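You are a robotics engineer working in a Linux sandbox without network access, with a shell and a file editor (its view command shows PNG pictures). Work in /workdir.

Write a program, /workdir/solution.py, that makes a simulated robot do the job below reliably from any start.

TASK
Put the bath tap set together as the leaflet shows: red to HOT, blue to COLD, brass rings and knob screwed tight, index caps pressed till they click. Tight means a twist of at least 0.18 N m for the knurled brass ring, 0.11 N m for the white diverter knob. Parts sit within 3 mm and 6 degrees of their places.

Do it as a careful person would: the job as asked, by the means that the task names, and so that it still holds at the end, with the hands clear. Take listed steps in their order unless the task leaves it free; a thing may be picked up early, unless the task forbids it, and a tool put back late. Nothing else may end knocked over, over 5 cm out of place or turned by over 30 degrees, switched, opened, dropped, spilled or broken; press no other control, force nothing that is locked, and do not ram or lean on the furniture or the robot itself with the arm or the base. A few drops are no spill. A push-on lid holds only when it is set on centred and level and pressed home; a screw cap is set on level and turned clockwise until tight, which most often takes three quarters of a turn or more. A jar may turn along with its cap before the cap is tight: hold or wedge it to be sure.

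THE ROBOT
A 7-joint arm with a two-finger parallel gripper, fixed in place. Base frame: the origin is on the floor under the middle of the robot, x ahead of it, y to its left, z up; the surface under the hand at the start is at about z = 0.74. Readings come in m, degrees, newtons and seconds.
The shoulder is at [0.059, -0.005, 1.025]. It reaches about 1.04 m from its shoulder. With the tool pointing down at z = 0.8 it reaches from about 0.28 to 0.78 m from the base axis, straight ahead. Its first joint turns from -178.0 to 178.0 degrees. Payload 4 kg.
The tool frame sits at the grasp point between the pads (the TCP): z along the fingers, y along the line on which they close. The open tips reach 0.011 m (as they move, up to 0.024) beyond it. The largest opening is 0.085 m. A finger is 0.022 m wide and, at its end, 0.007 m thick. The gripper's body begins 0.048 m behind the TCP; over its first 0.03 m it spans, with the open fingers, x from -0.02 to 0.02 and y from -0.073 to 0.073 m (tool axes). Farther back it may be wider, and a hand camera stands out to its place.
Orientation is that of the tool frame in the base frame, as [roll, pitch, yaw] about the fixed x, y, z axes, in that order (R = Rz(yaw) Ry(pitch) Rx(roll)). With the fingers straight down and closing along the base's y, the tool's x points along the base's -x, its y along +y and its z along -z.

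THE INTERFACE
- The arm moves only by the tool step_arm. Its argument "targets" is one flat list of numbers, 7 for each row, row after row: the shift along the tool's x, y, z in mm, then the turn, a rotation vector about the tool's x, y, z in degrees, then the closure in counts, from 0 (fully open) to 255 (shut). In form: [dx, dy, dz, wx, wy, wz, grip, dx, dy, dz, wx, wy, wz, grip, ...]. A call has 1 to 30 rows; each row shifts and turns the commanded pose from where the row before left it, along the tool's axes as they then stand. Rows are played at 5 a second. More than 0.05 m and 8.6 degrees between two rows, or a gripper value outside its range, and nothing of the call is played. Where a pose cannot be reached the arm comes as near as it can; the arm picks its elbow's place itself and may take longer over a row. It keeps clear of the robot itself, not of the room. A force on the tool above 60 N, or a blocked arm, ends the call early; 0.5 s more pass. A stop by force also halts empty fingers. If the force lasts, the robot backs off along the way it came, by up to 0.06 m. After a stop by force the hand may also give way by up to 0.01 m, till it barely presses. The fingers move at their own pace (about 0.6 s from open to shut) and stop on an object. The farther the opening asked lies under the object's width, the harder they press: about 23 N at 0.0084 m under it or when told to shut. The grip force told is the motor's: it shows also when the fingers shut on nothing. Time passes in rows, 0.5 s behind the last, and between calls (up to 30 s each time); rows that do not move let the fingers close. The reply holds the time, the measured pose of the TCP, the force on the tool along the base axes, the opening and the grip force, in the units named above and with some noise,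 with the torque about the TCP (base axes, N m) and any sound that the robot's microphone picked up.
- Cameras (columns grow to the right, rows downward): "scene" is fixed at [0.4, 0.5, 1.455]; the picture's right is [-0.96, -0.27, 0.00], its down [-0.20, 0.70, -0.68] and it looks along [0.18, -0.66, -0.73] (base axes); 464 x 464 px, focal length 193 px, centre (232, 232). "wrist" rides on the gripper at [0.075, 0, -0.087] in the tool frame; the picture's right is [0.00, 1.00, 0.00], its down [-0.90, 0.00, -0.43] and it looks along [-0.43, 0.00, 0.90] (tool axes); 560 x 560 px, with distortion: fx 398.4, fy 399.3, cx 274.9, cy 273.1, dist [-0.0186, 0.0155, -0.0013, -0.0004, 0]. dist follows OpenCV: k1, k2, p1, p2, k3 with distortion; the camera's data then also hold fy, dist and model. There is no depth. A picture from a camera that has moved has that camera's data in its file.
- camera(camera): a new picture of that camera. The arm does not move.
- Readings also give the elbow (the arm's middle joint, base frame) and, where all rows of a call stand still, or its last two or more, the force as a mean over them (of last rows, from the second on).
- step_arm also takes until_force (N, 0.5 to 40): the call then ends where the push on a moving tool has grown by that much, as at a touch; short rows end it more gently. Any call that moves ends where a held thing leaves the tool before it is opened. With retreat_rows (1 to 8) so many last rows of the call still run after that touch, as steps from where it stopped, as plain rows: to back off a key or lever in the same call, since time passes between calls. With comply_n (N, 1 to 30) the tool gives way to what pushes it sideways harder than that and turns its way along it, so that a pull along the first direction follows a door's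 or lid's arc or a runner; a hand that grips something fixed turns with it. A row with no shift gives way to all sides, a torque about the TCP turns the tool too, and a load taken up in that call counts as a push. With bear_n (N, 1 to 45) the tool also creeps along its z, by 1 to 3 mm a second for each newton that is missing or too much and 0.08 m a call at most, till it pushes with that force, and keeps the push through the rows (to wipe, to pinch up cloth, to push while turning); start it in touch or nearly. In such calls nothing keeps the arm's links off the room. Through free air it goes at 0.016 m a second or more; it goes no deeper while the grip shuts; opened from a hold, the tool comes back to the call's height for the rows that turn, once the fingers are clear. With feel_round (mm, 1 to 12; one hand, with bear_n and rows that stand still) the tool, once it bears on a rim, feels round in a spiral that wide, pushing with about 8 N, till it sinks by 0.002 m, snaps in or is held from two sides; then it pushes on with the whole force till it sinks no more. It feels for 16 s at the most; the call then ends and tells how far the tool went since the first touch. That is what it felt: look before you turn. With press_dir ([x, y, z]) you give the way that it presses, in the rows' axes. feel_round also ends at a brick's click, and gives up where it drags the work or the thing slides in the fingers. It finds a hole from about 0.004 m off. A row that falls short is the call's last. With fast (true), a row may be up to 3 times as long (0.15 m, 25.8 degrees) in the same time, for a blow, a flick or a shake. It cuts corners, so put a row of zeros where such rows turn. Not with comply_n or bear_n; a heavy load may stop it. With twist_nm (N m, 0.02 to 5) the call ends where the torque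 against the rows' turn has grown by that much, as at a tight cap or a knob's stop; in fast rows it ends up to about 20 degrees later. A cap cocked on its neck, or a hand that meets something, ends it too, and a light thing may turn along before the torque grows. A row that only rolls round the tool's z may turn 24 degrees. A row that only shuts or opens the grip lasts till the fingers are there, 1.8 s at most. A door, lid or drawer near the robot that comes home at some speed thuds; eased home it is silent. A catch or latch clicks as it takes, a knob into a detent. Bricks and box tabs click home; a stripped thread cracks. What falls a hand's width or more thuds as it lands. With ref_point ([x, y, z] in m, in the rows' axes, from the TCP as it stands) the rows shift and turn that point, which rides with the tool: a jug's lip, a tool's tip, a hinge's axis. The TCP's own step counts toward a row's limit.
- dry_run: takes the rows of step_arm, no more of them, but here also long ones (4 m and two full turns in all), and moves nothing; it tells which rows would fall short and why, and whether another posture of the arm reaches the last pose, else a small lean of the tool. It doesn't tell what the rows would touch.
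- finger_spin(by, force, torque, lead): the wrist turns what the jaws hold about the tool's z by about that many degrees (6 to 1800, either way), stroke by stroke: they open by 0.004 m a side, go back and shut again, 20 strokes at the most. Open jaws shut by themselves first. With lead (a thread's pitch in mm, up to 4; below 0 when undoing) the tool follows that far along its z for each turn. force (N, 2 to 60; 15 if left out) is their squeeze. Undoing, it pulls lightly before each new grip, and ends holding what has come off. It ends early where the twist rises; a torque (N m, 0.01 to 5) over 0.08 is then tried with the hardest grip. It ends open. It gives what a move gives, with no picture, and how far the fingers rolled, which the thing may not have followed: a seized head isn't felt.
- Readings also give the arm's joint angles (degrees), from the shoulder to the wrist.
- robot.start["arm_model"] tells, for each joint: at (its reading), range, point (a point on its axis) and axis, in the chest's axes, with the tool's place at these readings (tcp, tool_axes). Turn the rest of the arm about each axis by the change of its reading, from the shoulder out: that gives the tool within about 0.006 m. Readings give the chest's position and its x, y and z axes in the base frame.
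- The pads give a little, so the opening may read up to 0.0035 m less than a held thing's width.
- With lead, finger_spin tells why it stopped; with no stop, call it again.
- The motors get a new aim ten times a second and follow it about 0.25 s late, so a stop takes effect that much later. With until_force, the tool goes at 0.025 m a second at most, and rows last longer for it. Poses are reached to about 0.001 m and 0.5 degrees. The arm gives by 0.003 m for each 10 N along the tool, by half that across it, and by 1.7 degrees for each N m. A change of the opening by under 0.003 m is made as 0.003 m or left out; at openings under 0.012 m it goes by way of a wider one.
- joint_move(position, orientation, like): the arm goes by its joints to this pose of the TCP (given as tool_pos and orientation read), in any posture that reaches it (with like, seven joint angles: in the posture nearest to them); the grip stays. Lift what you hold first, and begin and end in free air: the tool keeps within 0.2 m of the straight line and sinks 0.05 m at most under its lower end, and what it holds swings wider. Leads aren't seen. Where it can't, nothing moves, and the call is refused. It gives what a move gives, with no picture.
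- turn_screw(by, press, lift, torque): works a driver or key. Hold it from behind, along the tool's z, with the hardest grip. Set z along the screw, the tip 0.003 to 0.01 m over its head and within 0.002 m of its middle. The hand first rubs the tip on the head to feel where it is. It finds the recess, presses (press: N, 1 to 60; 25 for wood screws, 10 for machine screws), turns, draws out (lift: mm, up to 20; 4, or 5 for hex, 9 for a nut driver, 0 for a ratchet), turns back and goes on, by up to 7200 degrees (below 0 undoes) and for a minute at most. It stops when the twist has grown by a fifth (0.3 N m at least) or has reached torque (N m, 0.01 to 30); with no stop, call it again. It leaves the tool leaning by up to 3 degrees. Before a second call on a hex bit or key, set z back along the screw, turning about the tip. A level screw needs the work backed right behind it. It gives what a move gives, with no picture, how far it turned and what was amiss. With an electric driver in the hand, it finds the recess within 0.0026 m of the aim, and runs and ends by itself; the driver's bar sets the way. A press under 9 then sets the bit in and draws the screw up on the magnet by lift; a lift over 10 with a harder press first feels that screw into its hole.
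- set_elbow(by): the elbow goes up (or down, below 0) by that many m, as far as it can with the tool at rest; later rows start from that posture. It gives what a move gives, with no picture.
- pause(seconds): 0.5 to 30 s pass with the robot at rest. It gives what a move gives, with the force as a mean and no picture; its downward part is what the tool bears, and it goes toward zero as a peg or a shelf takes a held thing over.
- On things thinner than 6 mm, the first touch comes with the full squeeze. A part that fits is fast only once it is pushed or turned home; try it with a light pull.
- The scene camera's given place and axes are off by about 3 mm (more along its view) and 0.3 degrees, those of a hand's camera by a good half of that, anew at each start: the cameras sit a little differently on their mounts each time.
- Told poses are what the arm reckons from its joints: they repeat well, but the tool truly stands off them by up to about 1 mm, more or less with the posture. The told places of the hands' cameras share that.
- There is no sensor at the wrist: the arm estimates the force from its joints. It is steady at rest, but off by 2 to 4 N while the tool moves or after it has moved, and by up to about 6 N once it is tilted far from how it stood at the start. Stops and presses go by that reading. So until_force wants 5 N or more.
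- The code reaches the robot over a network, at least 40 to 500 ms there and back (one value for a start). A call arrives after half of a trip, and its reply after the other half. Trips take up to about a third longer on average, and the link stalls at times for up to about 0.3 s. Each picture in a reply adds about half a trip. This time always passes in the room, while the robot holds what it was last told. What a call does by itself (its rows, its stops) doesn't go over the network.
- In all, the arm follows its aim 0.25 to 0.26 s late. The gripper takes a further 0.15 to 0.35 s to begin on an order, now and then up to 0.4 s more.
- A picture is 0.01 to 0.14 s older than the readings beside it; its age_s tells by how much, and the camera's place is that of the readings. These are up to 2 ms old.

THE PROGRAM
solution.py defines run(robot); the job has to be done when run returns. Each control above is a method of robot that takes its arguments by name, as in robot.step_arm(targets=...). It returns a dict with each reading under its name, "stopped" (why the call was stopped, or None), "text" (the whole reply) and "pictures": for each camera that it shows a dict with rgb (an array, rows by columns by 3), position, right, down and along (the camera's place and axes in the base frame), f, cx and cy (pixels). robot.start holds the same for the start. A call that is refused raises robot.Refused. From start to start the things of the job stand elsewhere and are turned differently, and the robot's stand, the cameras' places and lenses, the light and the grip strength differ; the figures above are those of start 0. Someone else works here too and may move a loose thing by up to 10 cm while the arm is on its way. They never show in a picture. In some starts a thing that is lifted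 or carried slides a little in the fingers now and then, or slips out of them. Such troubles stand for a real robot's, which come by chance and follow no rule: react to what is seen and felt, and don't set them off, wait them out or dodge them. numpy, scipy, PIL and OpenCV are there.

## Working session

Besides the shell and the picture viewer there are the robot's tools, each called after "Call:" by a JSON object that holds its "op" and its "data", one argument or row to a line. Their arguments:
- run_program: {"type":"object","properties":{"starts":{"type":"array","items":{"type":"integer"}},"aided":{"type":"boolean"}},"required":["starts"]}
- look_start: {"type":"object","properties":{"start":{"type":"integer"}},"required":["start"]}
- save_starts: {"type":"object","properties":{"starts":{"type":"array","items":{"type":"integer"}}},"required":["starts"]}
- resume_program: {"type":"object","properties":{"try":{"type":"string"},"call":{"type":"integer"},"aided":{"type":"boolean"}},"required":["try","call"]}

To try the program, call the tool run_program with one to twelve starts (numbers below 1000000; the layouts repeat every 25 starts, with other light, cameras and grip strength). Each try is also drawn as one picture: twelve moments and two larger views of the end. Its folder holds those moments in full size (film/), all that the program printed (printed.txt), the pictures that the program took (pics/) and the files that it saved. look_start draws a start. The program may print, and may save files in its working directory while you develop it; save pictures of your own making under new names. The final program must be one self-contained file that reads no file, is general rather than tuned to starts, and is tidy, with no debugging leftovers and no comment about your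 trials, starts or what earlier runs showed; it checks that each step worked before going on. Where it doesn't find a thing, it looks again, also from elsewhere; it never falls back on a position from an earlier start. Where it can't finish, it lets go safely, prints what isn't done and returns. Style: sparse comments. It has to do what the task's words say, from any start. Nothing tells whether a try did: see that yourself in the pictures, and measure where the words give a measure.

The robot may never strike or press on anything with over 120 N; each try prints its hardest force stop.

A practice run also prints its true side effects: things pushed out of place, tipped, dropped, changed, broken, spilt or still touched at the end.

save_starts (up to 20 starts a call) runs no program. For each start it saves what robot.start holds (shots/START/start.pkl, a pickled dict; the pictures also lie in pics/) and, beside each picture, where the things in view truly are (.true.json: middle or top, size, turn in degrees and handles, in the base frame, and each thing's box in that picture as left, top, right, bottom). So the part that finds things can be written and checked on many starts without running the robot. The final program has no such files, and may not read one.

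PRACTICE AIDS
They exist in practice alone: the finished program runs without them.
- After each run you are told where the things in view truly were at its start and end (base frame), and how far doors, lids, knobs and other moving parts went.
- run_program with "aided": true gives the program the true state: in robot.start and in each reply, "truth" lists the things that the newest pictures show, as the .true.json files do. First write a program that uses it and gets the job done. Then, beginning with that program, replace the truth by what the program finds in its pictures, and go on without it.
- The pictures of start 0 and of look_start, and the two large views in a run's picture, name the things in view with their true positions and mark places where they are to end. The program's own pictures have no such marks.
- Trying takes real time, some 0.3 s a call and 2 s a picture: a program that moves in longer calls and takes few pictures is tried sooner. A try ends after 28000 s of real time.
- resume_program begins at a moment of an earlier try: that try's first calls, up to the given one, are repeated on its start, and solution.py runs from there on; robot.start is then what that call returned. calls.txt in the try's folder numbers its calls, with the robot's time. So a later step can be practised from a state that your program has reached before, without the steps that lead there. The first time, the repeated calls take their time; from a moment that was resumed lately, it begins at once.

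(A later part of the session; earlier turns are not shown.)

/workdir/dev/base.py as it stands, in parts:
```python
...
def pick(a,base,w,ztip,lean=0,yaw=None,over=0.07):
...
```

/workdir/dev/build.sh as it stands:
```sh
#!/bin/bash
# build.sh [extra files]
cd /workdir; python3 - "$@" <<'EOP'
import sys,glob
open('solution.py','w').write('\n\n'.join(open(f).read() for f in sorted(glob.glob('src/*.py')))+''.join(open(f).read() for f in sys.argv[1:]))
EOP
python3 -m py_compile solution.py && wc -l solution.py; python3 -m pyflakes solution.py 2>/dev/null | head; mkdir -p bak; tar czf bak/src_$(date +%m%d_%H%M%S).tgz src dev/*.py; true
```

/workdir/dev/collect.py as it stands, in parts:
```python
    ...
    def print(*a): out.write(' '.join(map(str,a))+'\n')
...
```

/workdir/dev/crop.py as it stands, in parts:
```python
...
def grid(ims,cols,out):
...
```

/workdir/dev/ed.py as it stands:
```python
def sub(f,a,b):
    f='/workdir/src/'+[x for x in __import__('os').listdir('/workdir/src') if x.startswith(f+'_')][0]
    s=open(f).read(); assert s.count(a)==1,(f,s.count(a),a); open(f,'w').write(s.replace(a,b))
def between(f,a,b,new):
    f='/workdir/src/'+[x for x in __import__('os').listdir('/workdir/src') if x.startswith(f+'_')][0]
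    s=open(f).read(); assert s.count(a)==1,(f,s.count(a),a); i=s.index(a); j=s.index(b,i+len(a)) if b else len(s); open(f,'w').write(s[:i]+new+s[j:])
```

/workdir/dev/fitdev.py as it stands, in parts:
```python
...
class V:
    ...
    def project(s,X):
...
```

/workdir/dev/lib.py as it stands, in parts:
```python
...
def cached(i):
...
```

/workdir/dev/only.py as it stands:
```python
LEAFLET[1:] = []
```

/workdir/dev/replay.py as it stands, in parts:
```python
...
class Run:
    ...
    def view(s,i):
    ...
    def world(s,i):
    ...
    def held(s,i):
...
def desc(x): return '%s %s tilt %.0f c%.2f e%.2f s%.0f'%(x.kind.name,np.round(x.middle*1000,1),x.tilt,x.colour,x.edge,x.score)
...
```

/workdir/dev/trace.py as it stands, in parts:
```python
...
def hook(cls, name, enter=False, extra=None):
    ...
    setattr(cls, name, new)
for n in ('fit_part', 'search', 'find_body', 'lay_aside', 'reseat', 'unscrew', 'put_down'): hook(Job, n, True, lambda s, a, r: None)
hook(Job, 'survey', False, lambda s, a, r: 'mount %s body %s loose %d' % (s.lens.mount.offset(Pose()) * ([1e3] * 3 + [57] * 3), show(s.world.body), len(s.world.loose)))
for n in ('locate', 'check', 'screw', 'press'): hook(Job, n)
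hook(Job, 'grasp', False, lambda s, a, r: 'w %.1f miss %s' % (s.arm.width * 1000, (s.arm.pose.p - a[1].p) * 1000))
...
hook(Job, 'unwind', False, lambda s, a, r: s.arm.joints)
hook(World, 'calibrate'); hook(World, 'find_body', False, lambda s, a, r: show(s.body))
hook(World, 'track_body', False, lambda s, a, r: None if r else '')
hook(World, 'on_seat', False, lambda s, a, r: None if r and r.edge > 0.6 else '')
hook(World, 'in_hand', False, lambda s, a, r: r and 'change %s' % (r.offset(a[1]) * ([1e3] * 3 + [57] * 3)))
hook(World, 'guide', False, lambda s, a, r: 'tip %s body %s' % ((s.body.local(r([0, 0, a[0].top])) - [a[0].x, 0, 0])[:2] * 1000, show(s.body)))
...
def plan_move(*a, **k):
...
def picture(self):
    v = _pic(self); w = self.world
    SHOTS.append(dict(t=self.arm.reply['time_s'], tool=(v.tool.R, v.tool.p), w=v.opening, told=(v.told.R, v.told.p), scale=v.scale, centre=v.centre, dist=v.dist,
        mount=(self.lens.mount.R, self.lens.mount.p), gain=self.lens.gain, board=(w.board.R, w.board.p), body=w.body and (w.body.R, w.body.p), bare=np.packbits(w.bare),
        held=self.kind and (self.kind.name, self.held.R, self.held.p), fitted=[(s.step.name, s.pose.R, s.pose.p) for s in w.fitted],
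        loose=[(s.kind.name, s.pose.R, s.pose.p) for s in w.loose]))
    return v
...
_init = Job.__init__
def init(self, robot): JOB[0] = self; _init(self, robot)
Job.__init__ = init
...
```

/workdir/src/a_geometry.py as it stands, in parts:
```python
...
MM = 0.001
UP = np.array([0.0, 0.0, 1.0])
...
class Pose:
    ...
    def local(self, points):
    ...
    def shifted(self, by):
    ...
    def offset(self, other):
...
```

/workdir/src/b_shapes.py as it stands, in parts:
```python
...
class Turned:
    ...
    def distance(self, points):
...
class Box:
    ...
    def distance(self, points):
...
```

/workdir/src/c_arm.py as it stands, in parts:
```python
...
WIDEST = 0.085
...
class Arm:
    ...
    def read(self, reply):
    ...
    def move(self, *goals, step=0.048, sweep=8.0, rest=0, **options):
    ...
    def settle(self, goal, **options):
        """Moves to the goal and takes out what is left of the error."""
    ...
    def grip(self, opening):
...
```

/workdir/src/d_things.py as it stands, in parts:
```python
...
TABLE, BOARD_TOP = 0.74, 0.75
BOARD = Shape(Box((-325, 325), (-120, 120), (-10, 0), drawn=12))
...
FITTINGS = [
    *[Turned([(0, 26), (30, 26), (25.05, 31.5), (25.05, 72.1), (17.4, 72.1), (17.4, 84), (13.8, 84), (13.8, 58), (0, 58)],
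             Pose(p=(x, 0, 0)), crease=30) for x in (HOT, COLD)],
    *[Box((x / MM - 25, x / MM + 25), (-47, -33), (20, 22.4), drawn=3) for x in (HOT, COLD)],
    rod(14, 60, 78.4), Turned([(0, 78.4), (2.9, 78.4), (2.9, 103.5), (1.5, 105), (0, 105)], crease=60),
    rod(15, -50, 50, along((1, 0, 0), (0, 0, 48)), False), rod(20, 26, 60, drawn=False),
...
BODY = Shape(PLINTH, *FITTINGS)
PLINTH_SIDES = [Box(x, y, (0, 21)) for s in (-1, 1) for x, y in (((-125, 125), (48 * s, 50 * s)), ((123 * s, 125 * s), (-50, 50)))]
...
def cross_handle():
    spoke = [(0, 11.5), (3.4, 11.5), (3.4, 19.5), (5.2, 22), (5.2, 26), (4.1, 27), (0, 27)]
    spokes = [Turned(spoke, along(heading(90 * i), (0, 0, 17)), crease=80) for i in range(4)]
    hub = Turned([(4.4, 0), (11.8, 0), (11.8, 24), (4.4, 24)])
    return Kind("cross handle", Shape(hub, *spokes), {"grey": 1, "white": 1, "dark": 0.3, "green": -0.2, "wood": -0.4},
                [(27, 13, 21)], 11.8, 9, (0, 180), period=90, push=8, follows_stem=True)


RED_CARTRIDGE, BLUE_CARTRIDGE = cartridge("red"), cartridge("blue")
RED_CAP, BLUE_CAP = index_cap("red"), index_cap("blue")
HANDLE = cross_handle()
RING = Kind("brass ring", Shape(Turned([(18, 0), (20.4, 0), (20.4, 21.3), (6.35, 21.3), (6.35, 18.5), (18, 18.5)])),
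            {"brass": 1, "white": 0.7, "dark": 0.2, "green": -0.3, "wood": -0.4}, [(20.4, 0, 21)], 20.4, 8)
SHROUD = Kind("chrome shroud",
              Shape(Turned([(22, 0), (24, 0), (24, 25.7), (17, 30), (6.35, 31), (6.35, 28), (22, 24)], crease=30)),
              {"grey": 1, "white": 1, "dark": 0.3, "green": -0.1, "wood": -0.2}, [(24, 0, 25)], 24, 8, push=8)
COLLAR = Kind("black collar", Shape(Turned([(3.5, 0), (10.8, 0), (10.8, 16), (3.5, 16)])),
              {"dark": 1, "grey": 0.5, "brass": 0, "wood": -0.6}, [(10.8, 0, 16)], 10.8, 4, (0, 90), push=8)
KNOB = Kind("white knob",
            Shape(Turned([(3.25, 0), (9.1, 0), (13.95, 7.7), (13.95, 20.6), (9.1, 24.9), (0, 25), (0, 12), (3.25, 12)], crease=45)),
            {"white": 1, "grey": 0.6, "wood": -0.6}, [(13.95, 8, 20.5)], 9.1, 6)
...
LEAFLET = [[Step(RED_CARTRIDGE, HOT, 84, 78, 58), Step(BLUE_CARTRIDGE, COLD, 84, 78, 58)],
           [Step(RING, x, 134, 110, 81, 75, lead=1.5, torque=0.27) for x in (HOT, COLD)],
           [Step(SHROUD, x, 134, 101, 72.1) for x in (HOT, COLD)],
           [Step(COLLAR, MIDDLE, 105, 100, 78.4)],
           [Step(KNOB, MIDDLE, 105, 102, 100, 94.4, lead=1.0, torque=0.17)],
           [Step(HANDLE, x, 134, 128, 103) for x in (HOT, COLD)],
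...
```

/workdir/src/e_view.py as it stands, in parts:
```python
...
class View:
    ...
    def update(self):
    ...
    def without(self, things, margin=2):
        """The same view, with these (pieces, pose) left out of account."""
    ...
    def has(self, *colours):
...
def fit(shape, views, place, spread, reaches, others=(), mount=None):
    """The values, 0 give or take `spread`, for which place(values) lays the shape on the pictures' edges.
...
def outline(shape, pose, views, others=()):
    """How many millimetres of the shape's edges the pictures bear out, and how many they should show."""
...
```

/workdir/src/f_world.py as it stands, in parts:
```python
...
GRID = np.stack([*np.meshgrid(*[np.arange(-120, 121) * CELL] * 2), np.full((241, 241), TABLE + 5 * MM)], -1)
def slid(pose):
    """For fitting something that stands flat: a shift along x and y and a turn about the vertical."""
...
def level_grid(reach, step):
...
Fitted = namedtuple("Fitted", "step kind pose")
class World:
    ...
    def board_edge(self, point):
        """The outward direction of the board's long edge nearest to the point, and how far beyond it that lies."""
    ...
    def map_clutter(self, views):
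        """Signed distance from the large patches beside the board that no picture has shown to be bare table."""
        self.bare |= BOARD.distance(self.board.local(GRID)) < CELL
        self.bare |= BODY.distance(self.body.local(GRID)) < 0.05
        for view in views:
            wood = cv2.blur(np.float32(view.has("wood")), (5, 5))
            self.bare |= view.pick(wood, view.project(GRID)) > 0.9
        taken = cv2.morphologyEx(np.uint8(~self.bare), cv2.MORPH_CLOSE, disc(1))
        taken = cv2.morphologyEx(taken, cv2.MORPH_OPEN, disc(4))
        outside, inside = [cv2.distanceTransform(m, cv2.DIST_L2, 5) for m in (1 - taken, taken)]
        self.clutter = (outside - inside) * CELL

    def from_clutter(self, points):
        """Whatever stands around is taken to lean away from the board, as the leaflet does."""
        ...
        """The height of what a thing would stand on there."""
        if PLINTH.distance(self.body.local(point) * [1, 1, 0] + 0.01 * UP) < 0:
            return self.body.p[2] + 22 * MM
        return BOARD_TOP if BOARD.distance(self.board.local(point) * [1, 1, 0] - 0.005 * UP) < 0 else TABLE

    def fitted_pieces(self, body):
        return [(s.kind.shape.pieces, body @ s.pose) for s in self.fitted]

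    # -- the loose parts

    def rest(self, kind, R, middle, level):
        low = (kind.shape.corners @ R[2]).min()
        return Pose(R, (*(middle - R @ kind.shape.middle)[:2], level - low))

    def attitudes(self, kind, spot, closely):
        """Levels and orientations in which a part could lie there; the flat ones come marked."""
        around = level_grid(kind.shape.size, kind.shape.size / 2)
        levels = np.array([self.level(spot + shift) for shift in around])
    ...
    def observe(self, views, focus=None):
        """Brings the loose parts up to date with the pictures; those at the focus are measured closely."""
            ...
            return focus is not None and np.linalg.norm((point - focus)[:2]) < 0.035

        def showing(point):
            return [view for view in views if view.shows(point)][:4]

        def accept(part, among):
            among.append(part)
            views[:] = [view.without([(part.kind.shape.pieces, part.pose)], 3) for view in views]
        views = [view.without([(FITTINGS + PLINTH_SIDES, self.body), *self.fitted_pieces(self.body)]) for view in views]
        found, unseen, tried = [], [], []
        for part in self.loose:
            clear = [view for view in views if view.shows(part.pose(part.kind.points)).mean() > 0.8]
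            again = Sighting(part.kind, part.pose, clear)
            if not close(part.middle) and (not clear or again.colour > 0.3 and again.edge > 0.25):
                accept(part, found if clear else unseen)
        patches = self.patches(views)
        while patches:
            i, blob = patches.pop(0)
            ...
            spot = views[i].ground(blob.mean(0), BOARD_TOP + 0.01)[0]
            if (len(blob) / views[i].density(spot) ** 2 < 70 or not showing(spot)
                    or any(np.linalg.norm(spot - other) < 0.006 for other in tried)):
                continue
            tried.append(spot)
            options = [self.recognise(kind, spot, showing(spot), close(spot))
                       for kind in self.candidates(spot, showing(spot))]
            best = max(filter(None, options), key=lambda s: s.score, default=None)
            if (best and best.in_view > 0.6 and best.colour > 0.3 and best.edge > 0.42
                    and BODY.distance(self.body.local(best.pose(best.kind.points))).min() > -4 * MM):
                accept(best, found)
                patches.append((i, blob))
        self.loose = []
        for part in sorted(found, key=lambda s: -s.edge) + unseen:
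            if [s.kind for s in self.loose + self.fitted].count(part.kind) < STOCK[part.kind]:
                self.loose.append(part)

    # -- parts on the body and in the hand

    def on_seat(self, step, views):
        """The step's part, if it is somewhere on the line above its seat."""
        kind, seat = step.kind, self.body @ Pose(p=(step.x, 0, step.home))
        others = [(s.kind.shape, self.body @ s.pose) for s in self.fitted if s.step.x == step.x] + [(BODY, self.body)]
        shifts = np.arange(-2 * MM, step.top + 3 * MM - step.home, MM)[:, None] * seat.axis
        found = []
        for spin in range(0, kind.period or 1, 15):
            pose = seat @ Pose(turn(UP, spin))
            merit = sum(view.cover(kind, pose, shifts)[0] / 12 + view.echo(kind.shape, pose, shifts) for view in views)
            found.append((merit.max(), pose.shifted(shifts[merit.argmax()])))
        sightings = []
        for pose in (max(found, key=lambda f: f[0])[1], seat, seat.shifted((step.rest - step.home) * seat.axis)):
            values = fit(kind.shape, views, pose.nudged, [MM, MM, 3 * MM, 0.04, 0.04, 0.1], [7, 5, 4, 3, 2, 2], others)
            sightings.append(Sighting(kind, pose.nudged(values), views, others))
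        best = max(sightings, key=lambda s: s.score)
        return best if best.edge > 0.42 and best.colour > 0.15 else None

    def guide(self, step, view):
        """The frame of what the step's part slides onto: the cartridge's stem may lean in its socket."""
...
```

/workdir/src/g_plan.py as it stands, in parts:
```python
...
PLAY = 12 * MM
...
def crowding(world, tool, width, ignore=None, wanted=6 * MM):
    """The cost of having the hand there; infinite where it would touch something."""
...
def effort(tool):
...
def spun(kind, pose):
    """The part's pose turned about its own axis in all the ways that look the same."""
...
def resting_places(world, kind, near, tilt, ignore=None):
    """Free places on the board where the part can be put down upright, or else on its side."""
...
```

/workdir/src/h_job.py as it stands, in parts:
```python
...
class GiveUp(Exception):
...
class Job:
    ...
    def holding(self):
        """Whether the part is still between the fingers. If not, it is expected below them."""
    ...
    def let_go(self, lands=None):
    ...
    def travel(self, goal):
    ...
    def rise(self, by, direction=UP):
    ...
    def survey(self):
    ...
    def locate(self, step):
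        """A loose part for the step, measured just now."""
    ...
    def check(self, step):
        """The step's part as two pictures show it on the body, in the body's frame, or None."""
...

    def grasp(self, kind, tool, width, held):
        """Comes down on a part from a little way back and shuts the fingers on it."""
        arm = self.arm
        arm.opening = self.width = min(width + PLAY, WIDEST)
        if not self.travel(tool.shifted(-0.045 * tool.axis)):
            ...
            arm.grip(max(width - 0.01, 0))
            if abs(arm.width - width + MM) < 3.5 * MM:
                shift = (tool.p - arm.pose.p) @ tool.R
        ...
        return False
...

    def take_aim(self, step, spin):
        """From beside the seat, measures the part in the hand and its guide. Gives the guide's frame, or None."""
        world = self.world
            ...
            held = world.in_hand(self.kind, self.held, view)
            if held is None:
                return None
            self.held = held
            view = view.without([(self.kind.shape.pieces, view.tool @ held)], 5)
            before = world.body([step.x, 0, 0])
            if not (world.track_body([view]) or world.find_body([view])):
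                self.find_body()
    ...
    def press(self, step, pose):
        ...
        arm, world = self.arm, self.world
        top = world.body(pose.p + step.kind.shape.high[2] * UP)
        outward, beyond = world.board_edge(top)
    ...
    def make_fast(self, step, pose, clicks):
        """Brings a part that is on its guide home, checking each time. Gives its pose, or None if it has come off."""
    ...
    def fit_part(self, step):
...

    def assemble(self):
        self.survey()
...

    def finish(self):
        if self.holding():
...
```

View /workdir/v/a.png

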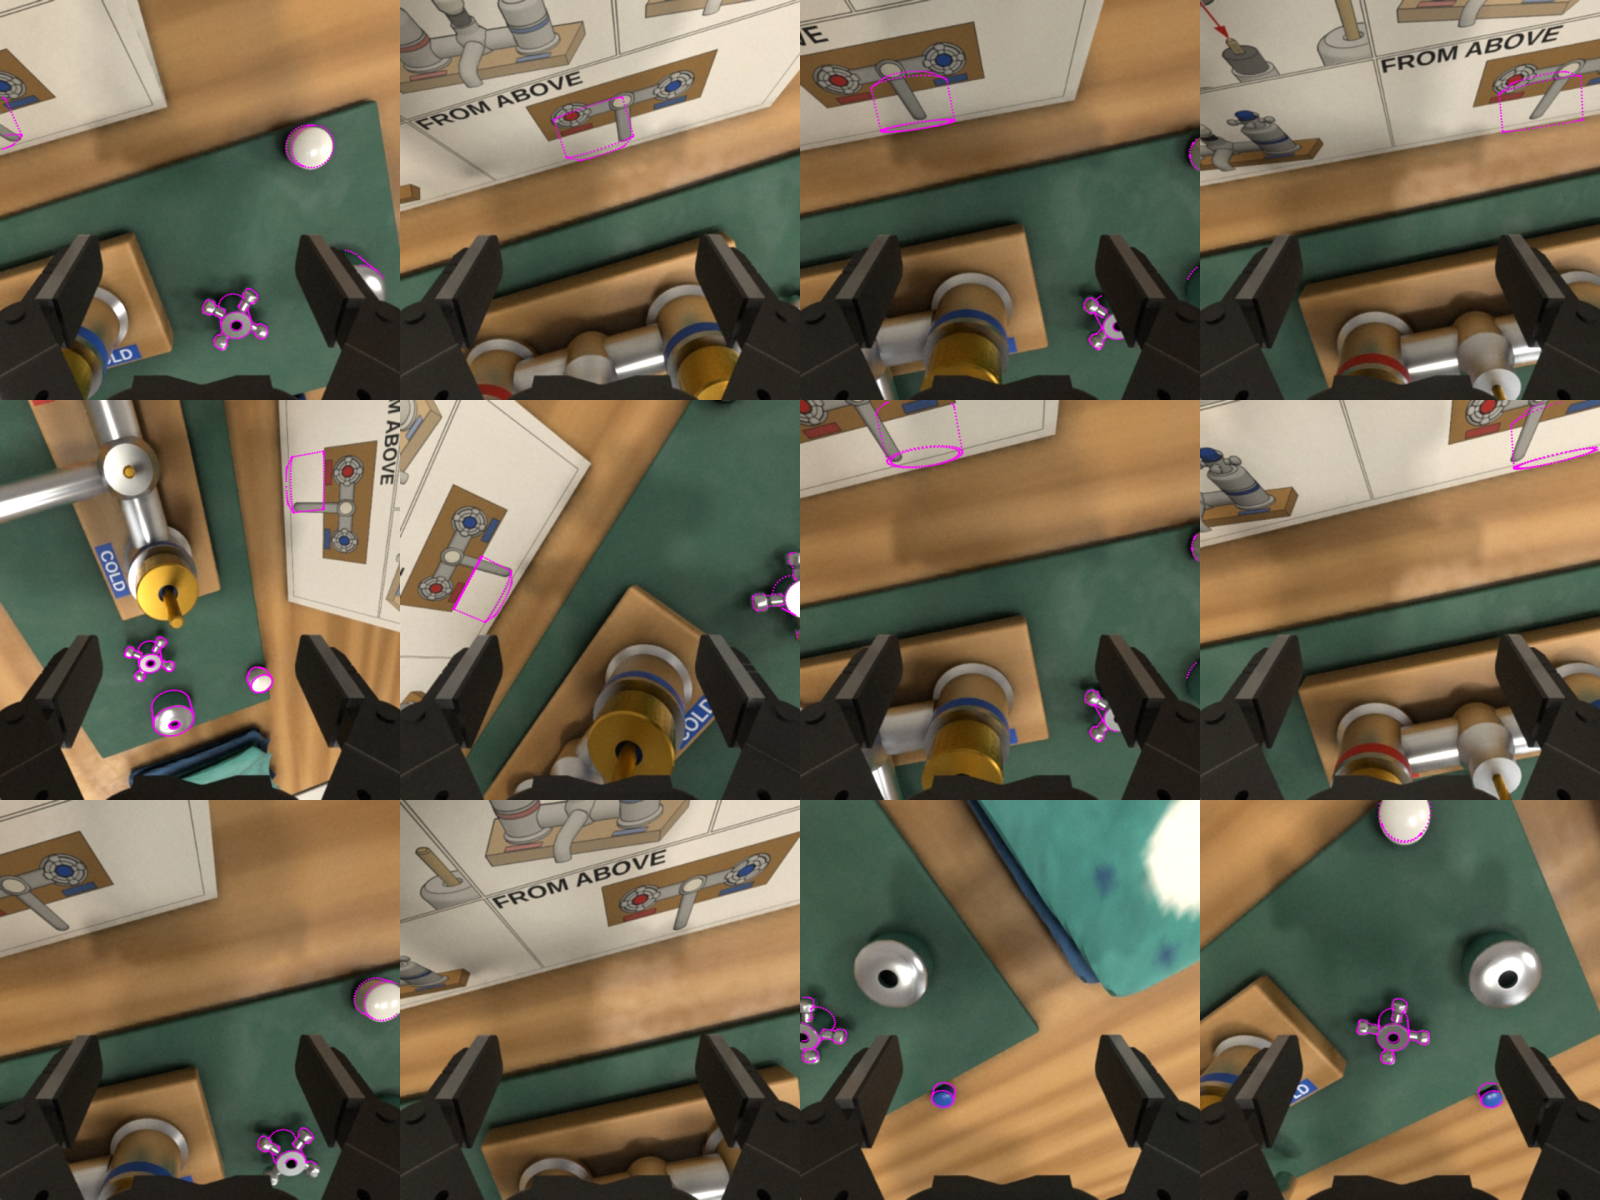

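```bash
cd /workdir && python3 - <<'EOF'
exec(open('dev/ed.py').read())
sub('f','''            wood = cv2.blur(np.float32(view.has("wood")), (5, 5))
            self.bare |= view.pick(wood, view.project(GRID)) > 0.9
''','''            wood = view.pick(cv2.blur(np.float32(view.has("wood")), (5, 5)), view.project(GRID)) > 0.9
            # Brown that doesn't join up with the table is print on the leaflet.
            patch = cv2.connectedComponents(np.uint8(wood), connectivity=4)[1]
            self.bare |= np.isin(patch, patch[wood & self.bare])
''')
sub('f','''            if (best and best.in_view > 0.6 and best.colour > 0.3 and best.edge > 0.42
''','''            if (best and best.in_view > 0.6 and best.colour > 0.3 and best.edge > 0.42 and self.from_clutter(best.middle) > 0
''')
EOF
cat > v/a.py <<'EOF'
exec(open('/workdir/dev/replay.py').read())
ims=[]
def cm(W):
    c=W.board.p; im=np.zeros((241,241,3),np.uint8); im[W.bare]=(90,130,180); im[W.clutter<0]=(200,200,200); im[BOARD.distance(W.board.local(GRID))<0]=(60,110,40)
    M=np.array([[3,0,-(c[0]*100+120)*3+200],[0,3,-(c[1]*100+120)*3+200]]); return cv2.warpAffine(im,M,(400,400),flags=cv2.INTER_NEAREST)
for s in (0,6,10):
    r=Run('016_start%d'%s); W=r.world(10); W.bare[:]=0; W.loose=[]; ims.append(cm(r.world(10)))
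    vs=[r.view(i) for i in range(11)]
    for v in vs: v.lens=vs[10].lens; v.update()
    W.map_clutter(vs[:10]); W.observe(vs[:5]); ims.append(cm(W)); print(s); [print(desc(x)) for x in W.loose if s==10]
for i in (1,2,3,4,5,7,8,9,11):
    d,vs,W=cached(i); W.map_clutter(vs[:10]); ims.append(cm(W)); print(i,min(W.from_clutter(np.array(t['centre'])) for t in d['truth'] if t['name'] in K))
print(d['truth'][1])
grid(ims,5,'v/a.png')
EOF
python3 v/a.py
```

```text
0
6
10
white knob [ 115.8 -774.5  762.5] tilt 0 c0.69 e0.84 s450
blue index cap [  31.  -545.1  746.2] tilt 0 c0.75 e0.83 s288
brass ring [ 563.5 -424.5  760.6] tilt 0 c0.93 e0.81 s664
blue cartridge [ 171.6 -689.4  788. ] tilt 0 c0.68 e0.79 s557
brass ring [  91.1 -725.8  760.7] tilt 0 c0.94 e0.79 s1010
red index cap [ 537.1 -493.7  756.2] tilt 0 c0.88 e0.78 s309
chrome shroud [  48.8 -681.6  765.5] tilt 0 c0.72 e0.72 s1017
chrome shroud [ 413.7 -286.3  761.1] tilt 15 c0.69 e0.71 s583
red cartridge [ 407.2 -598.2  788. ] tilt 0 c0.75 e0.68 s630
cross handle [ 124.  -631.8  762. ] tilt 0 c0.73 e0.68 s687
cross handle [ 458.  -434.1  762. ] tilt 0 c0.71 e0.67 s692
black collar [ 376.  -377.3  758. ] tilt 0 c0.76 e0.67 s183
1 0.07590699195861816
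2 0.03999999910593033
3 0.07000000029802322
4 0.05393799766898155
5 0.06196899712085724
7 0.06196899712085724
8 0.06196899712085724
9 0.07999999821186066
11 0.057937998324632645
{'name': 'red tap cartridge', 'centre': [0.5, -0.544, 0.788], 'size': [0.025, 0.025, 0.076], 'yaw': 106.0, 'tilt': 0, 'foot_top_z': [0.75, 0.826]}
```

View /workdir/v/a.png

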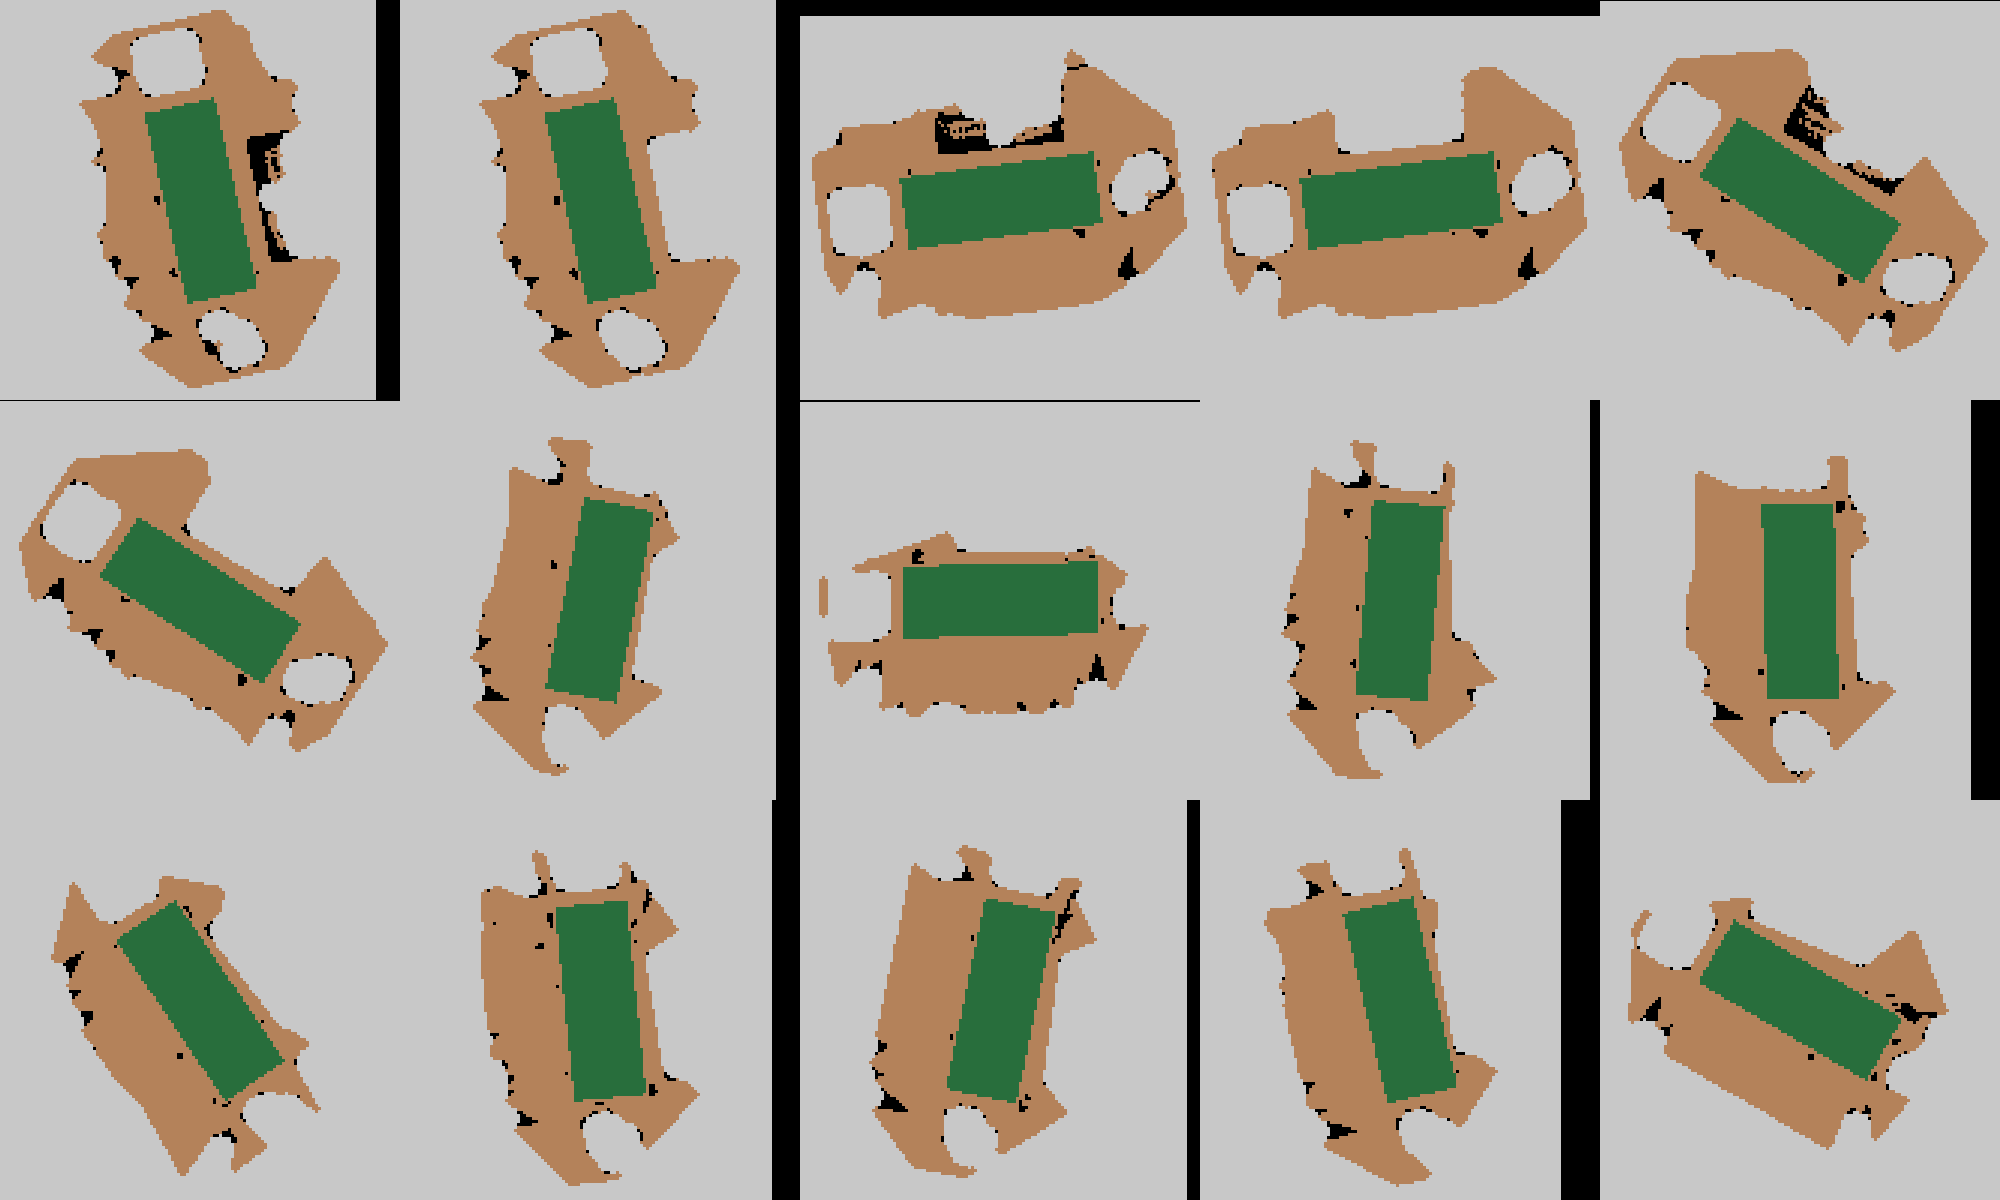

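```bash
cd /workdir && python3 - <<'EOF'
exec(open('dev/ed.py').read())
sub('h','if abs(arm.width - width + MM) < 3.5 * MM:','if abs(arm.width - width + MM) < 3.5 * MM or (kind is HANDLE and arm.width > 0.0455):')
s=open('dev/trace.py').read()
s=s.replace("for n in ('locate', 'check', 'screw', 'press'): hook(Job, n)","""for n in ('screw', 'press'): hook(Job, n)
KEYS = {RED_CARTRIDGE: 'red tap', BLUE_CARTRIDGE: 'blue tap', RING: 'ring', SHROUD: 'shroud', COLLAR: 'collar', KNOB: 'knob', HANDLE: 'handle', RED_CAP: 'red index', BLUE_CAP: 'blue index'}
def truly(kind, middle):
    ts = [t for t in TRUTH.get('now') or [] if KEYS[kind] in t['name']]
    if not ts: return ''
    t = min(ts, key=lambda t: np.linalg.norm(middle - t['centre']))
    return 'TRUE d %s tilt %s yaw %s' % ((np.array(t['centre']) - middle) * 1000, t.get('tilt'), t.get('yaw'))
hook(Job, 'locate', False, lambda s, a, r: truly(r.kind, r.middle))
hook(Job, 'check', False, lambda s, a, r: truly(a[0].kind, s.world.body((r or Pose(p=(a[0].x, 0, a[0].home)))(a[0].kind.shape.middle))))
hook(Arm, 'grip', False, lambda s, a, r: 'asked %.1f got %.1f' % (a[0] * 1000, s.width * 1000) if abs(a[0] - s.width) > 0.002 and abs(s.width - a[0] - 0.009) > 0.0025 else None)""")
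s=s.replace("def init(self, robot): JOB[0] = self; _init(self, robot)","""class Tap:
    def __init__(s, robot): s.robot = robot
    def __getattr__(s, n): return getattr(s.robot, n)
    def camera(s, **k):
        r = s.robot.camera(**k); TRUTH['now'] = r.get('truth'); return r
def init(self, robot): JOB[0] = self; _init(self, Tap(robot))""")
s=s.replace("SHOTS.append(dict(t=","SHOTS.append(dict(truth=TRUTH.get('now'), t=")
s=s.replace("lambda s, a, r: r and 'change %s' % (r.offset(a[1]) * ([1e3] * 3 + [57] * 3)))","lambda s, a, r: 'change %s %s' % (r and r.offset(a[1]) * ([1e3] * 3 + [57] * 3), truly(a[0], (a[2].tool @ (r or a[1]))(a[0].shape.middle))))")
open('dev/trace.py','w').write(s)
EOF
echo "LEAFLET[:] = [LEAFLET[i][:1] for i in (0, 2, 5, 6)]" > dev/only.py; dev/build.sh dev/trace.py dev/only.py
```

```text
1733 solution.py
```

Call:
{"op": "run_program", "data": {
  "starts": [1,3],
  "aided": true
}}

```text
start 1: the program ran to its end; ended at 247 s after 155 calls; force stops 0; side effects: none; picture: runs/017_start1/film.png
truly, at the start (base frame, m): bath tap body middle [0.609, 0.246, 0.802], turned -79.0 degrees; red tap cartridge middle [0.652, 0.483, 0.788], turned 40.0 degrees; chrome shroud middle [0.556, 0.511, 0.765], turned -79.0 degrees; cross handle middle [0.558, 0.436, 0.762], turned -84.0 degrees; blue tap cartridge middle [0.739, 0.1, 0.788], turned -25.0 degrees; chrome shroud middle [0.694, -0.008, 0.765], turned 28.0 degrees; cross handle middle [0.645, 0.07, 0.762], turned -34.0 degrees; black diverter collar middle [0.462, 0.13, 0.748], turned -118.0 degrees; knurled brass ring middle [0.629, 0.542, 0.761], turned 78.0 degrees; red index cap middle [0.458, 0.399, 0.75], turned -84.0 degrees; knurled brass ring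 middle [0.78, -0.011, 0.761], turned 39.0 degrees; blue index cap middle [0.63, -0.011, 0.756], turned -123.0 degrees; white diverter knob middle [0.564, -0.075, 0.762], turned 53.0 degrees; green work board middle [0.619, 0.248, 0.745], turned -79.0 degrees
truly, at the end (base frame, m): bath tap body middle [0.609, 0.247, 0.802], turned -79.0 degrees; chrome shroud middle [0.634, 0.328, 0.837], turned -95.0 degrees; cross handle middle [0.633, 0.328, 0.865], turned -33.0 degrees; chrome shroud middle [0.694, -0.008, 0.765], turned 28.0 degrees; cross handle middle [0.645, 0.07, 0.762], turned -34.0 degrees; black diverter collar middle [0.462, 0.13, 0.748], turned -118.0 degrees; knurled brass ring middle [0.629, 0.542, 0.761], turned 78.0 degrees; red index cap middle [0.634, 0.328, 0.884], turned 152.0 degrees; knurled brass ring middle [0.78, -0.011, 0.761], turned 39.0 degrees; white diverter knob middle [0.564, -0.075, 0.762], turned 53.0 degrees; green work board middle [0.619, 0.248, 0.745], turned -79.0 degrees; tap leaflet middle [0.855, 0.318, 0.873], turned -80.0 degrees; yellow pyjama top middle [0.518, 0.701, 0.772], its own corners (two of the hem, then the upper outer ends) [[0.539, 0.624, 0.741], [0.516, 0.693, 0.741], [0.605, 0.768, 0.741], [0.454, 0.632, 0.741]], the middle of its top edge [0.524, 0.787, 0.745], 20% lying open

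start 3: the program ran to its end; ended at 241 s after 156 calls; force stops 0; side effects: none; picture: runs/017_start3/film.png
truly, at the start (base frame, m): bath tap body middle [0.563, 0.28, 0.802], turned -85.0 degrees; red tap cartridge middle [0.626, 0.467, 0.788], turned -85.0 degrees; chrome shroud middle [0.441, 0.553, 0.765], turned 1.0 degrees; cross handle middle [0.546, 0.459, 0.762], turned -40.0 degrees; blue tap cartridge middle [0.685, 0.103, 0.788], turned -162.0 degrees; chrome shroud middle [0.669, 0.02, 0.765], turned 94.0 degrees; cross handle middle [0.579, 0.101, 0.762], turned -40.0 degrees; black diverter collar middle [0.436, 0.302, 0.748], turned -52.0 degrees; knurled brass ring middle [0.618, 0.519, 0.761], turned -1.0 degrees; red index cap middle [0.416, 0.49, 0.75], turned -89.0 degrees; knurled brass ring middle [0.487, 0.076, 0.761], turned -59.0 degrees; blue index cap middle [0.511, 0.024, 0.756], turned -85.0 degrees; white diverter knob middle [0.406, -0.007, 0.754], turned 78.0 degrees; green work board middle [0.573, 0.281, 0.745], turned -85.0 degrees
truly, at the end (base frame, m): bath tap body middle [0.563, 0.28, 0.802], turned -85.0 degrees; chrome shroud middle [0.596, 0.359, 0.837], turned -21.0 degrees; cross handle middle [0.596, 0.358, 0.865], turned -85.0 degrees; blue tap cartridge middle [0.685, 0.103, 0.788], turned -162.0 degrees; chrome shroud middle [0.669, 0.02, 0.765], turned 94.0 degrees; cross handle middle [0.579, 0.101, 0.762], turned -40.0 degrees; black diverter collar middle [0.436, 0.302, 0.748], turned -52.0 degrees; knurled brass ring middle [0.618, 0.519, 0.761], turned -1.0 degrees; red index cap middle [0.596, 0.359, 0.884], turned 14.0 degrees; knurled brass ring middle [0.487,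 0.076, 0.761], turned -59.0 degrees; blue index cap middle [0.511, 0.024, 0.756], turned -85.0 degrees; white diverter knob middle [0.406, -0.007, 0.754], turned 78.0 degrees; green work board middle [0.573, 0.281, 0.745], turned -85.0 degrees; tap leaflet middle [0.838, 0.197, 0.873], turned -91.0 degrees; yellow pyjama top middle [0.521, 0.741, 0.772], its own corners (two of the hem, then the upper outer ends) [[0.533, 0.663, 0.741], [0.517, 0.734, 0.741], [0.614, 0.799, 0.741], [0.449, 0.679, 0.741]], the middle of its top edge [0.535, 0.827, 0.745], 20% lying open
```

```bash
cd /workdir; for s in 1 3; do echo == $s; sed -n '/fit_part cross/,$p' runs/017_start$s/out.txt | cut -c1-190; done
```

```text
== 1
 111.4 >fit_part cross handle (HOT)
 116.4  locate cross handle [557.6 435.9 762.0] tilt 0 c0.68 e0.71 TRUE d [ 0.4  0.1 -0.0] tilt 0 yaw -84.0
 116.4  plan c0.1 pitch 0 tip 12.0 lean 0 tilt 0
 125.0  grip None asked 44.0 got 58.0
 125.0  grasp True w 58.0 miss [-0.2  0.1 -1.1]
 128.4  in_hand [ 0.2 -0.0 30.9] t178.9 y-0.0 change [-0.0 -0.0 -0.3  0.0 -1.1 -0.0] TRUE d [-0.4 -0.0 -0.2] tilt 0 yaw -79.0
 128.4  guide [633.9 328.7 750.0] t0.4 y-78.7 tip [ 0.1 -0.4] body [648.7 254.4 750.0] t0.0 y-78.7
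 137.1  lower True foot [ -0.2  -0.0 103.4] rest 103.0 F [-2.9 -1.8  8.0]
 144.1  check [-75.5  -0.1 102.9] t1.1 y0.6 TRUE d [ 0.2 -0.3  0.1] tilt 0 yaw -78.0
 144.1 >fit_part red index cap (HOT)
 148.5  locate red index cap [458.0 398.4 750.4] tilt 91 c0.80 e0.79 TRUE d [ 0.0  0.6 -0.4] tilt 90 yaw -84.0
 148.5  None
 148.5  plan c5.7 pitch 50 tip 0.1 lean 41 tilt 24
 162.2  grasp True w 20.5 miss [0.0 0.2 0.7]
 163.0  >put_down [509.3 408.0 755.2] t23.8 y87.4
 178.4  locate red index cap [509.4 407.7 756.2] tilt 0 c0.92 e0.82 TRUE d [ 0.6  0.3 -0.2] tilt 0 yaw 163.0
 178.4  plan c0.6 pitch 0 tip 1.8 lean 0 tilt 0
 185.2  grasp True w 20.7 miss [ 0.1  0.2 -0.5]
 188.6  in_hand [ 2.0 -0.2 18.1] t150.9 y-0.0 change [  2.2  -0.2  -7.4   0.0 -28.9  -0.0] TRUE d [-4.4 -2.2 -6.1] tilt 0 yaw 150.0
 188.6  guide [633.1 328.1 750.0] t0.4 y-78.7 tip [-0.1  0.4] body [648.4 254.1 750.0] t0.0 y-78.7
 194.6    ! stopped in row 3: the force on the tool changed by as much as was asked; the commanded pos  z 901.3 F [ 2.3 -1.5  2.5]
 213.1    ! stopped in row 3: the force on the tool changed by as much as was asked; the commanded pos  z 900.5 F [ 2.1 -1.8  1.6]
 213.1  lower False foot [  0.2  -0.7 135.6] rest 128.0 F [ 2.1 -1.8  1.6]
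 215.0  in_hand [-4.3 -0.3 24.8] t149.3 y-0.0 change [-6.3 -0.1  6.7 -0.0 -1.6 -0.0] TRUE d [0.8 0.9 2.8] tilt 2 yaw 152.0
 215.0  guide [633.9 329.5 750.0] t1.5 y-78.7 tip [ 0.9 -1.5] body [648.0 254.4 750.0] t0.0 y-78.7
 227.7    ! stopped in row 4: it sank and bears again, or is held from two sides; the commanded pose i  z 900.4 F [ 1.1 -2.4  1.7]
 227.7  lower True foot [ -0.7  -2.7 127.1] rest 128.0 F [ 1.1 -2.4  1.7]
 234.0  on_seat red index cap [633.4 328.1 880.9] tilt 2 c0.78 e0.48 
 234.0  check [-75.2  -0.4 124.7] t2.2 y0.1 TRUE d [-2.4  0.9  4.1] tilt 2 yaw 152.0
 237.0    !  heard: snap z 914.2 F [ 0.3 -0.8  1.7]
 240.5    ! stopped in row 3: the force on the tool changed by as much as was asked; the commanded pos  z 914.1 F [ 0.5 -1.6  1.8]
 241.7  press True 
 245.4  check [-74.9   0.0 127.2] t0.9 y0.2 TRUE d [ 0.1 -0.1  0.7] tilt 0 yaw 152.0
 246.6 end cpu 26
== 3
 121.4 >fit_part cross handle (HOT)
 126.1  locate cross handle [545.8 458.9 762.0] tilt 0 c0.65 e0.72 TRUE d [ 0.2  0.1 -0.0] tilt 0 yaw -40.0
 126.1  plan c0.1 pitch 0 tip 12.0 lean 0 tilt 0
 138.3  grip None asked 44.0 got 58.0
 138.3  grasp True w 58.0 miss [-0.4 -0.3 -1.1]
 141.8  in_hand [-0.1 -0.2 30.5] t179.0 y-0.0 change [-0.6 -0.2 -0.7  0.0 -1.0  0.0] TRUE d [ 0.6  0.3 -0.9] tilt 1 yaw -85.0
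 141.8  guide [595.6 358.2 750.0] t0.2 y-84.7 tip [-0.1 -0.1] body [602.3 283.5 750.0] t0.0 y-84.7
 150.7  lower True foot [  0.0   0.9 103.8] rest 103.0 F [-0.4 -2.5  6.9]
 158.1  check [-75.1   0.4 103.6] t0.4 y-0.7 TRUE d [ 0.3 -0.3 -0.6] tilt 0 yaw -85.0
 158.1 >fit_part red index cap (HOT)
 162.8  locate red index cap [416.0 489.5 750.4] tilt 90 c0.88 e0.81 TRUE d [-0.0  0.5 -0.4] tilt 90 yaw -89.0
 162.8  None
 162.8  plan c6.0 pitch 60 tip 3.5 lean 30 tilt 24
 172.8  grasp True w 20.4 miss [-0.1  0.2 -0.6]
 173.7  >put_down [478.7 454.9 755.1] t23.8 y137.1
 176.8     ! stopped in row 13: the held thing left the tool; the commanded pose is now the measured on  z 795.8 F [ 0.9 -1.8 -2.0]
 178.2   travel False miss [-25.9   9.5  -5.8  28.4 -16.3 -37.3] j [67.3 57.7  2.7 69.5 33.8 61.5  5.4]
 189.4  locate red index cap [461.3 449.5 760.4] tilt 90 c0.93 e0.75 TRUE d [0.7 0.5 0.6] tilt 90 yaw 35.0
 189.4  None
 189.4  plan c5.6 pitch 40 tip -1.8 lean 50 tilt 24
 202.5  grasp True w 20.7 miss [ 0.5 -0.5  0.6]
 203.3  >put_down [478.8 451.4 755.2] t23.8 y47.1
 214.9  locate red index cap [477.6 450.5 756.2] tilt 0 c0.93 e0.87 TRUE d [ 0.4  0.5 -0.2] tilt 0 yaw 27.0
 214.9  plan c0.6 pitch 0 tip 1.8 lean 0 tilt 0
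 223.9  grasp True w 20.7 miss [-0.3 -0.1 -0.4]
 227.7  in_hand [-0.2 -0.1 25.4] t179.9 y-0.0 change [-0.5 -0.1 -0.2  0.0  0.1 -0.0] TRUE d [0.5 1.0 0.7] tilt 0 yaw 14.0
 227.7  guide [594.6 358.5 750.0] t0.6 y-84.6 tip [0.1 0.8] body [602.2 283.6 750.0] t0.0 y-84.6
 233.7    ! stopped in row 4: the force on the tool changed by as much as was asked; the commanded pos heard: snap z 902.8 F [ 1.0 -0.7 -0.1]
 233.7  lower True foot [ -0.0   0.6 127.4] rest 128.0 F [ 1.0 -0.7 -0.1]
 239.8  check [-75.5   0.3 128.4] t3.5 y-0.1 TRUE d [ 0.6  0.4 -0.5] tilt 0 yaw 14.0
 241.0 end cpu 35
```

```bash
cd /workdir && python3 - <<'EOF'
exec(open('dev/ed.py').read())
sub('h',' or (kind is HANDLE and arm.width > 0.0455):',':')
sub('d','[(27, 13, 21)]','[(29, 13, 21)]')
between('h','    def grasp(self','    def take_aim','''    def grasp(self, kind, tool, width, held, expected=None):
        """Comes down on a part from a little way back and shuts the fingers on it."""
        arm = self.arm
        arm.opening = self.width = min(width + PLAY, WIDEST)
        if not self.travel(tool.shifted(-0.045 * tool.axis)):
            return False
        if expected and not self.world.still_shows(expected, self.picture()):
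            return False
        arm.move(tool.shifted(-4 * MM * tool.axis), until_force=8)
        if np.linalg.norm(arm.pose.p - tool.p) < 6 * MM:
            arm.settle(tool, until_force=8)
        if np.linalg.norm(arm.pose.p - tool.p) < 2.5 * MM:
            arm.grip(max(width - 0.01, 0))
            if abs(arm.width - width + MM) < 3.5 * MM:
                shift = (tool.p - arm.pose.p) @ tool.R
                self.kind, self.held, self.width = kind, held.shifted(shift * [1, 0, 1]), width
                return True
            arm.grip(self.width)
        self.rise(0.045, -tool.axis)
        return False

    def put_down(self, target, doubt=0):
        """Sets the held part down at a free place, feeling for the board that much deeper."""
        tool = target @ self.held.inv
        if self.travel(tool.shifted((0.02 + doubt) * UP)):
            self.arm.move(tool.shifted(-doubt * UP), step=2.5 * MM, until_force=6)
        if self.holding():
            self.let_go(self.arm.pose @ self.held)
        self.rise(0.04)

    def fetch(self, step):
        """Ends with a part held so that it can go on the body, after standing it up elsewhere if need be."""
        world, last = self.world, np.zeros(3)
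        for _ in range(10):
            part = self.locate(step)
            plan = direct = plan_move(world, part, [(0, world.body @ Pose(p=(step.x, 0, step.rest)))], 20)
            if not direct or direct.cost > 4:
                places = resting_places(world, part.kind, part.middle, part.tilt, part)
                plan = plan_move(world, part, places, limit=direct.cost - 2 if direct else 80) or direct
            if not plan:
                raise GiveUp(f"the hand can't get at the {step.name}")
            confirmed, last = np.linalg.norm(part.middle - last) < 2 * MM, part.middle
            if self.grasp(part.kind, plan.pick, plan.width, plan.held, None if confirmed else part):
                world.loose.remove(part)
                self.rise(0.02, -plan.pick.axis)
                if self.holding() and plan is direct:
                    return plan.target
                if self.holding():
                    self.put_down(plan.target)
        raise GiveUp(f"the {step.name} could not be picked up")

    def lay_aside(self):
        """Stands the held part on the board, or else lays it down the way it is held."""
        world, now = self.world, self.arm.pose @ self.held
        places = resting_places(world, self.kind, now.p, 0)
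        targets = [(cost, pose) for cost, place in places for pose in spun(self.kind, place)]
        targets.append((30, world.rest(self.kind, now.R, places[0][1].p, BOARD_TOP)))

        def cost(target):
            tool = (target[1] @ self.held.inv).shifted(0.012 * UP)
            return target[0] + min(effort(tool) + crowding(world, tool, self.width), 100 - 2 * target[0])
        self.put_down(min(targets, key=cost)[1], 0.01)

''')
sub('h','''            if held is None:
                return None
            self.held = held
''','''            if held is None:
                return None
            slip, self.held = held.offset(self.held), held
            if np.linalg.norm(slip[:3]) > 4 * MM or np.linalg.norm(slip[3:]) > 0.12:
                return None
''')
sub('h','''"""From beside the seat, measures the part in the hand and its guide. Gives the guide's frame, or None."""''','''"""From beside the seat, measures the held part and gives its guide's frame; None where the part has slipped."""''')
sub('h','''        top = world.body(pose.p + step.kind.shape.high[2] * UP)''','''        top = world.body([step.x, 0, max(pose.p[2], step.rest) + step.kind.shape.high[2]])''')
between('h','    def assemble(self','    def finish','''    def square_handles(self):
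        """Putting on a cap can turn the handle under it."""
        for i, (step, kind, _) in enumerate(self.world.fitted):
            if kind is HANDLE:
                self.done.remove(step)
                pose = self.check(step)
                pose = pose and self.make_fast(step, pose, self.arm.clicks)
                if not pose:
                    raise GiveUp(f"the {step.name} no longer shows on its stem")
                self.world.fitted[i] = Fitted(step, kind, pose)
                self.done.append(step)

    def assemble(self):
        self.survey()
        for steps in LEAFLET:
            for step in sorted(steps, key=lambda s: self.world.board_edge(self.world.body([s.x, 0, 0]))[1] > 0):
                self.fit_part(step)
                self.done.append(step)
        self.square_handles()

''')
sub('f','''for s in self.fitted if s.step.x == step.x] + [(BODY, self.body)]
        shifts = np.arange(-2 * MM, step.top + 3 * MM - step.home, MM)[:, None] * seat.axis
''','''for s in self.fitted if s.step.x == step.x and s.step is not step]
        others.append((BODY, self.body))
        heights = np.arange(-MM, step.top + 3 * MM - step.home, MM)[:, None, None] * UP
        shifts = (heights + level_grid(3 * MM, MM)).reshape(-1, 3) @ seat.R.T
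''')
sub('f','''        views = [view.without([(FITTINGS + PLINTH_SIDES, self.body), *self.fitted_pieces(self.body)]) for view in views]
''','''        views = [self.past_body(view) for view in views]
''')
sub('f','''    # -- the loose parts
''','''    def past_body(self, view):
        return view.without([(FITTINGS + PLINTH_SIDES, self.body), *self.fitted_pieces(self.body)])

    # -- the loose parts
''')
sub('f','''    # -- parts on the body and in the hand
''','''    def still_shows(self, part, view):
        views, place = [self.past_body(view)], slid(part.pose)
        seen, length = outline(part.kind.shape, place(fit(part.kind.shape, views, place, [MM, MM, 0.02], [5, 3])), views)
        return seen > 0.38 * length - 5

    # -- parts on the body and in the hand
''')
s=open('dev/trace.py').read()
s=s.replace("hook(World, 'calibrate');","hook(World, 'still_shows', False, lambda s, a, r: None if r else truly(a[0].kind, a[0].middle)); hook(World, 'calibrate');")
s=s.replace("'unscrew', 'put_down')","'unscrew', 'put_down', 'square_handles')")
open('dev/trace.py','w').write(s)
EOF
dev/build.sh dev/trace.py
```

```text
1766 solution.py
```

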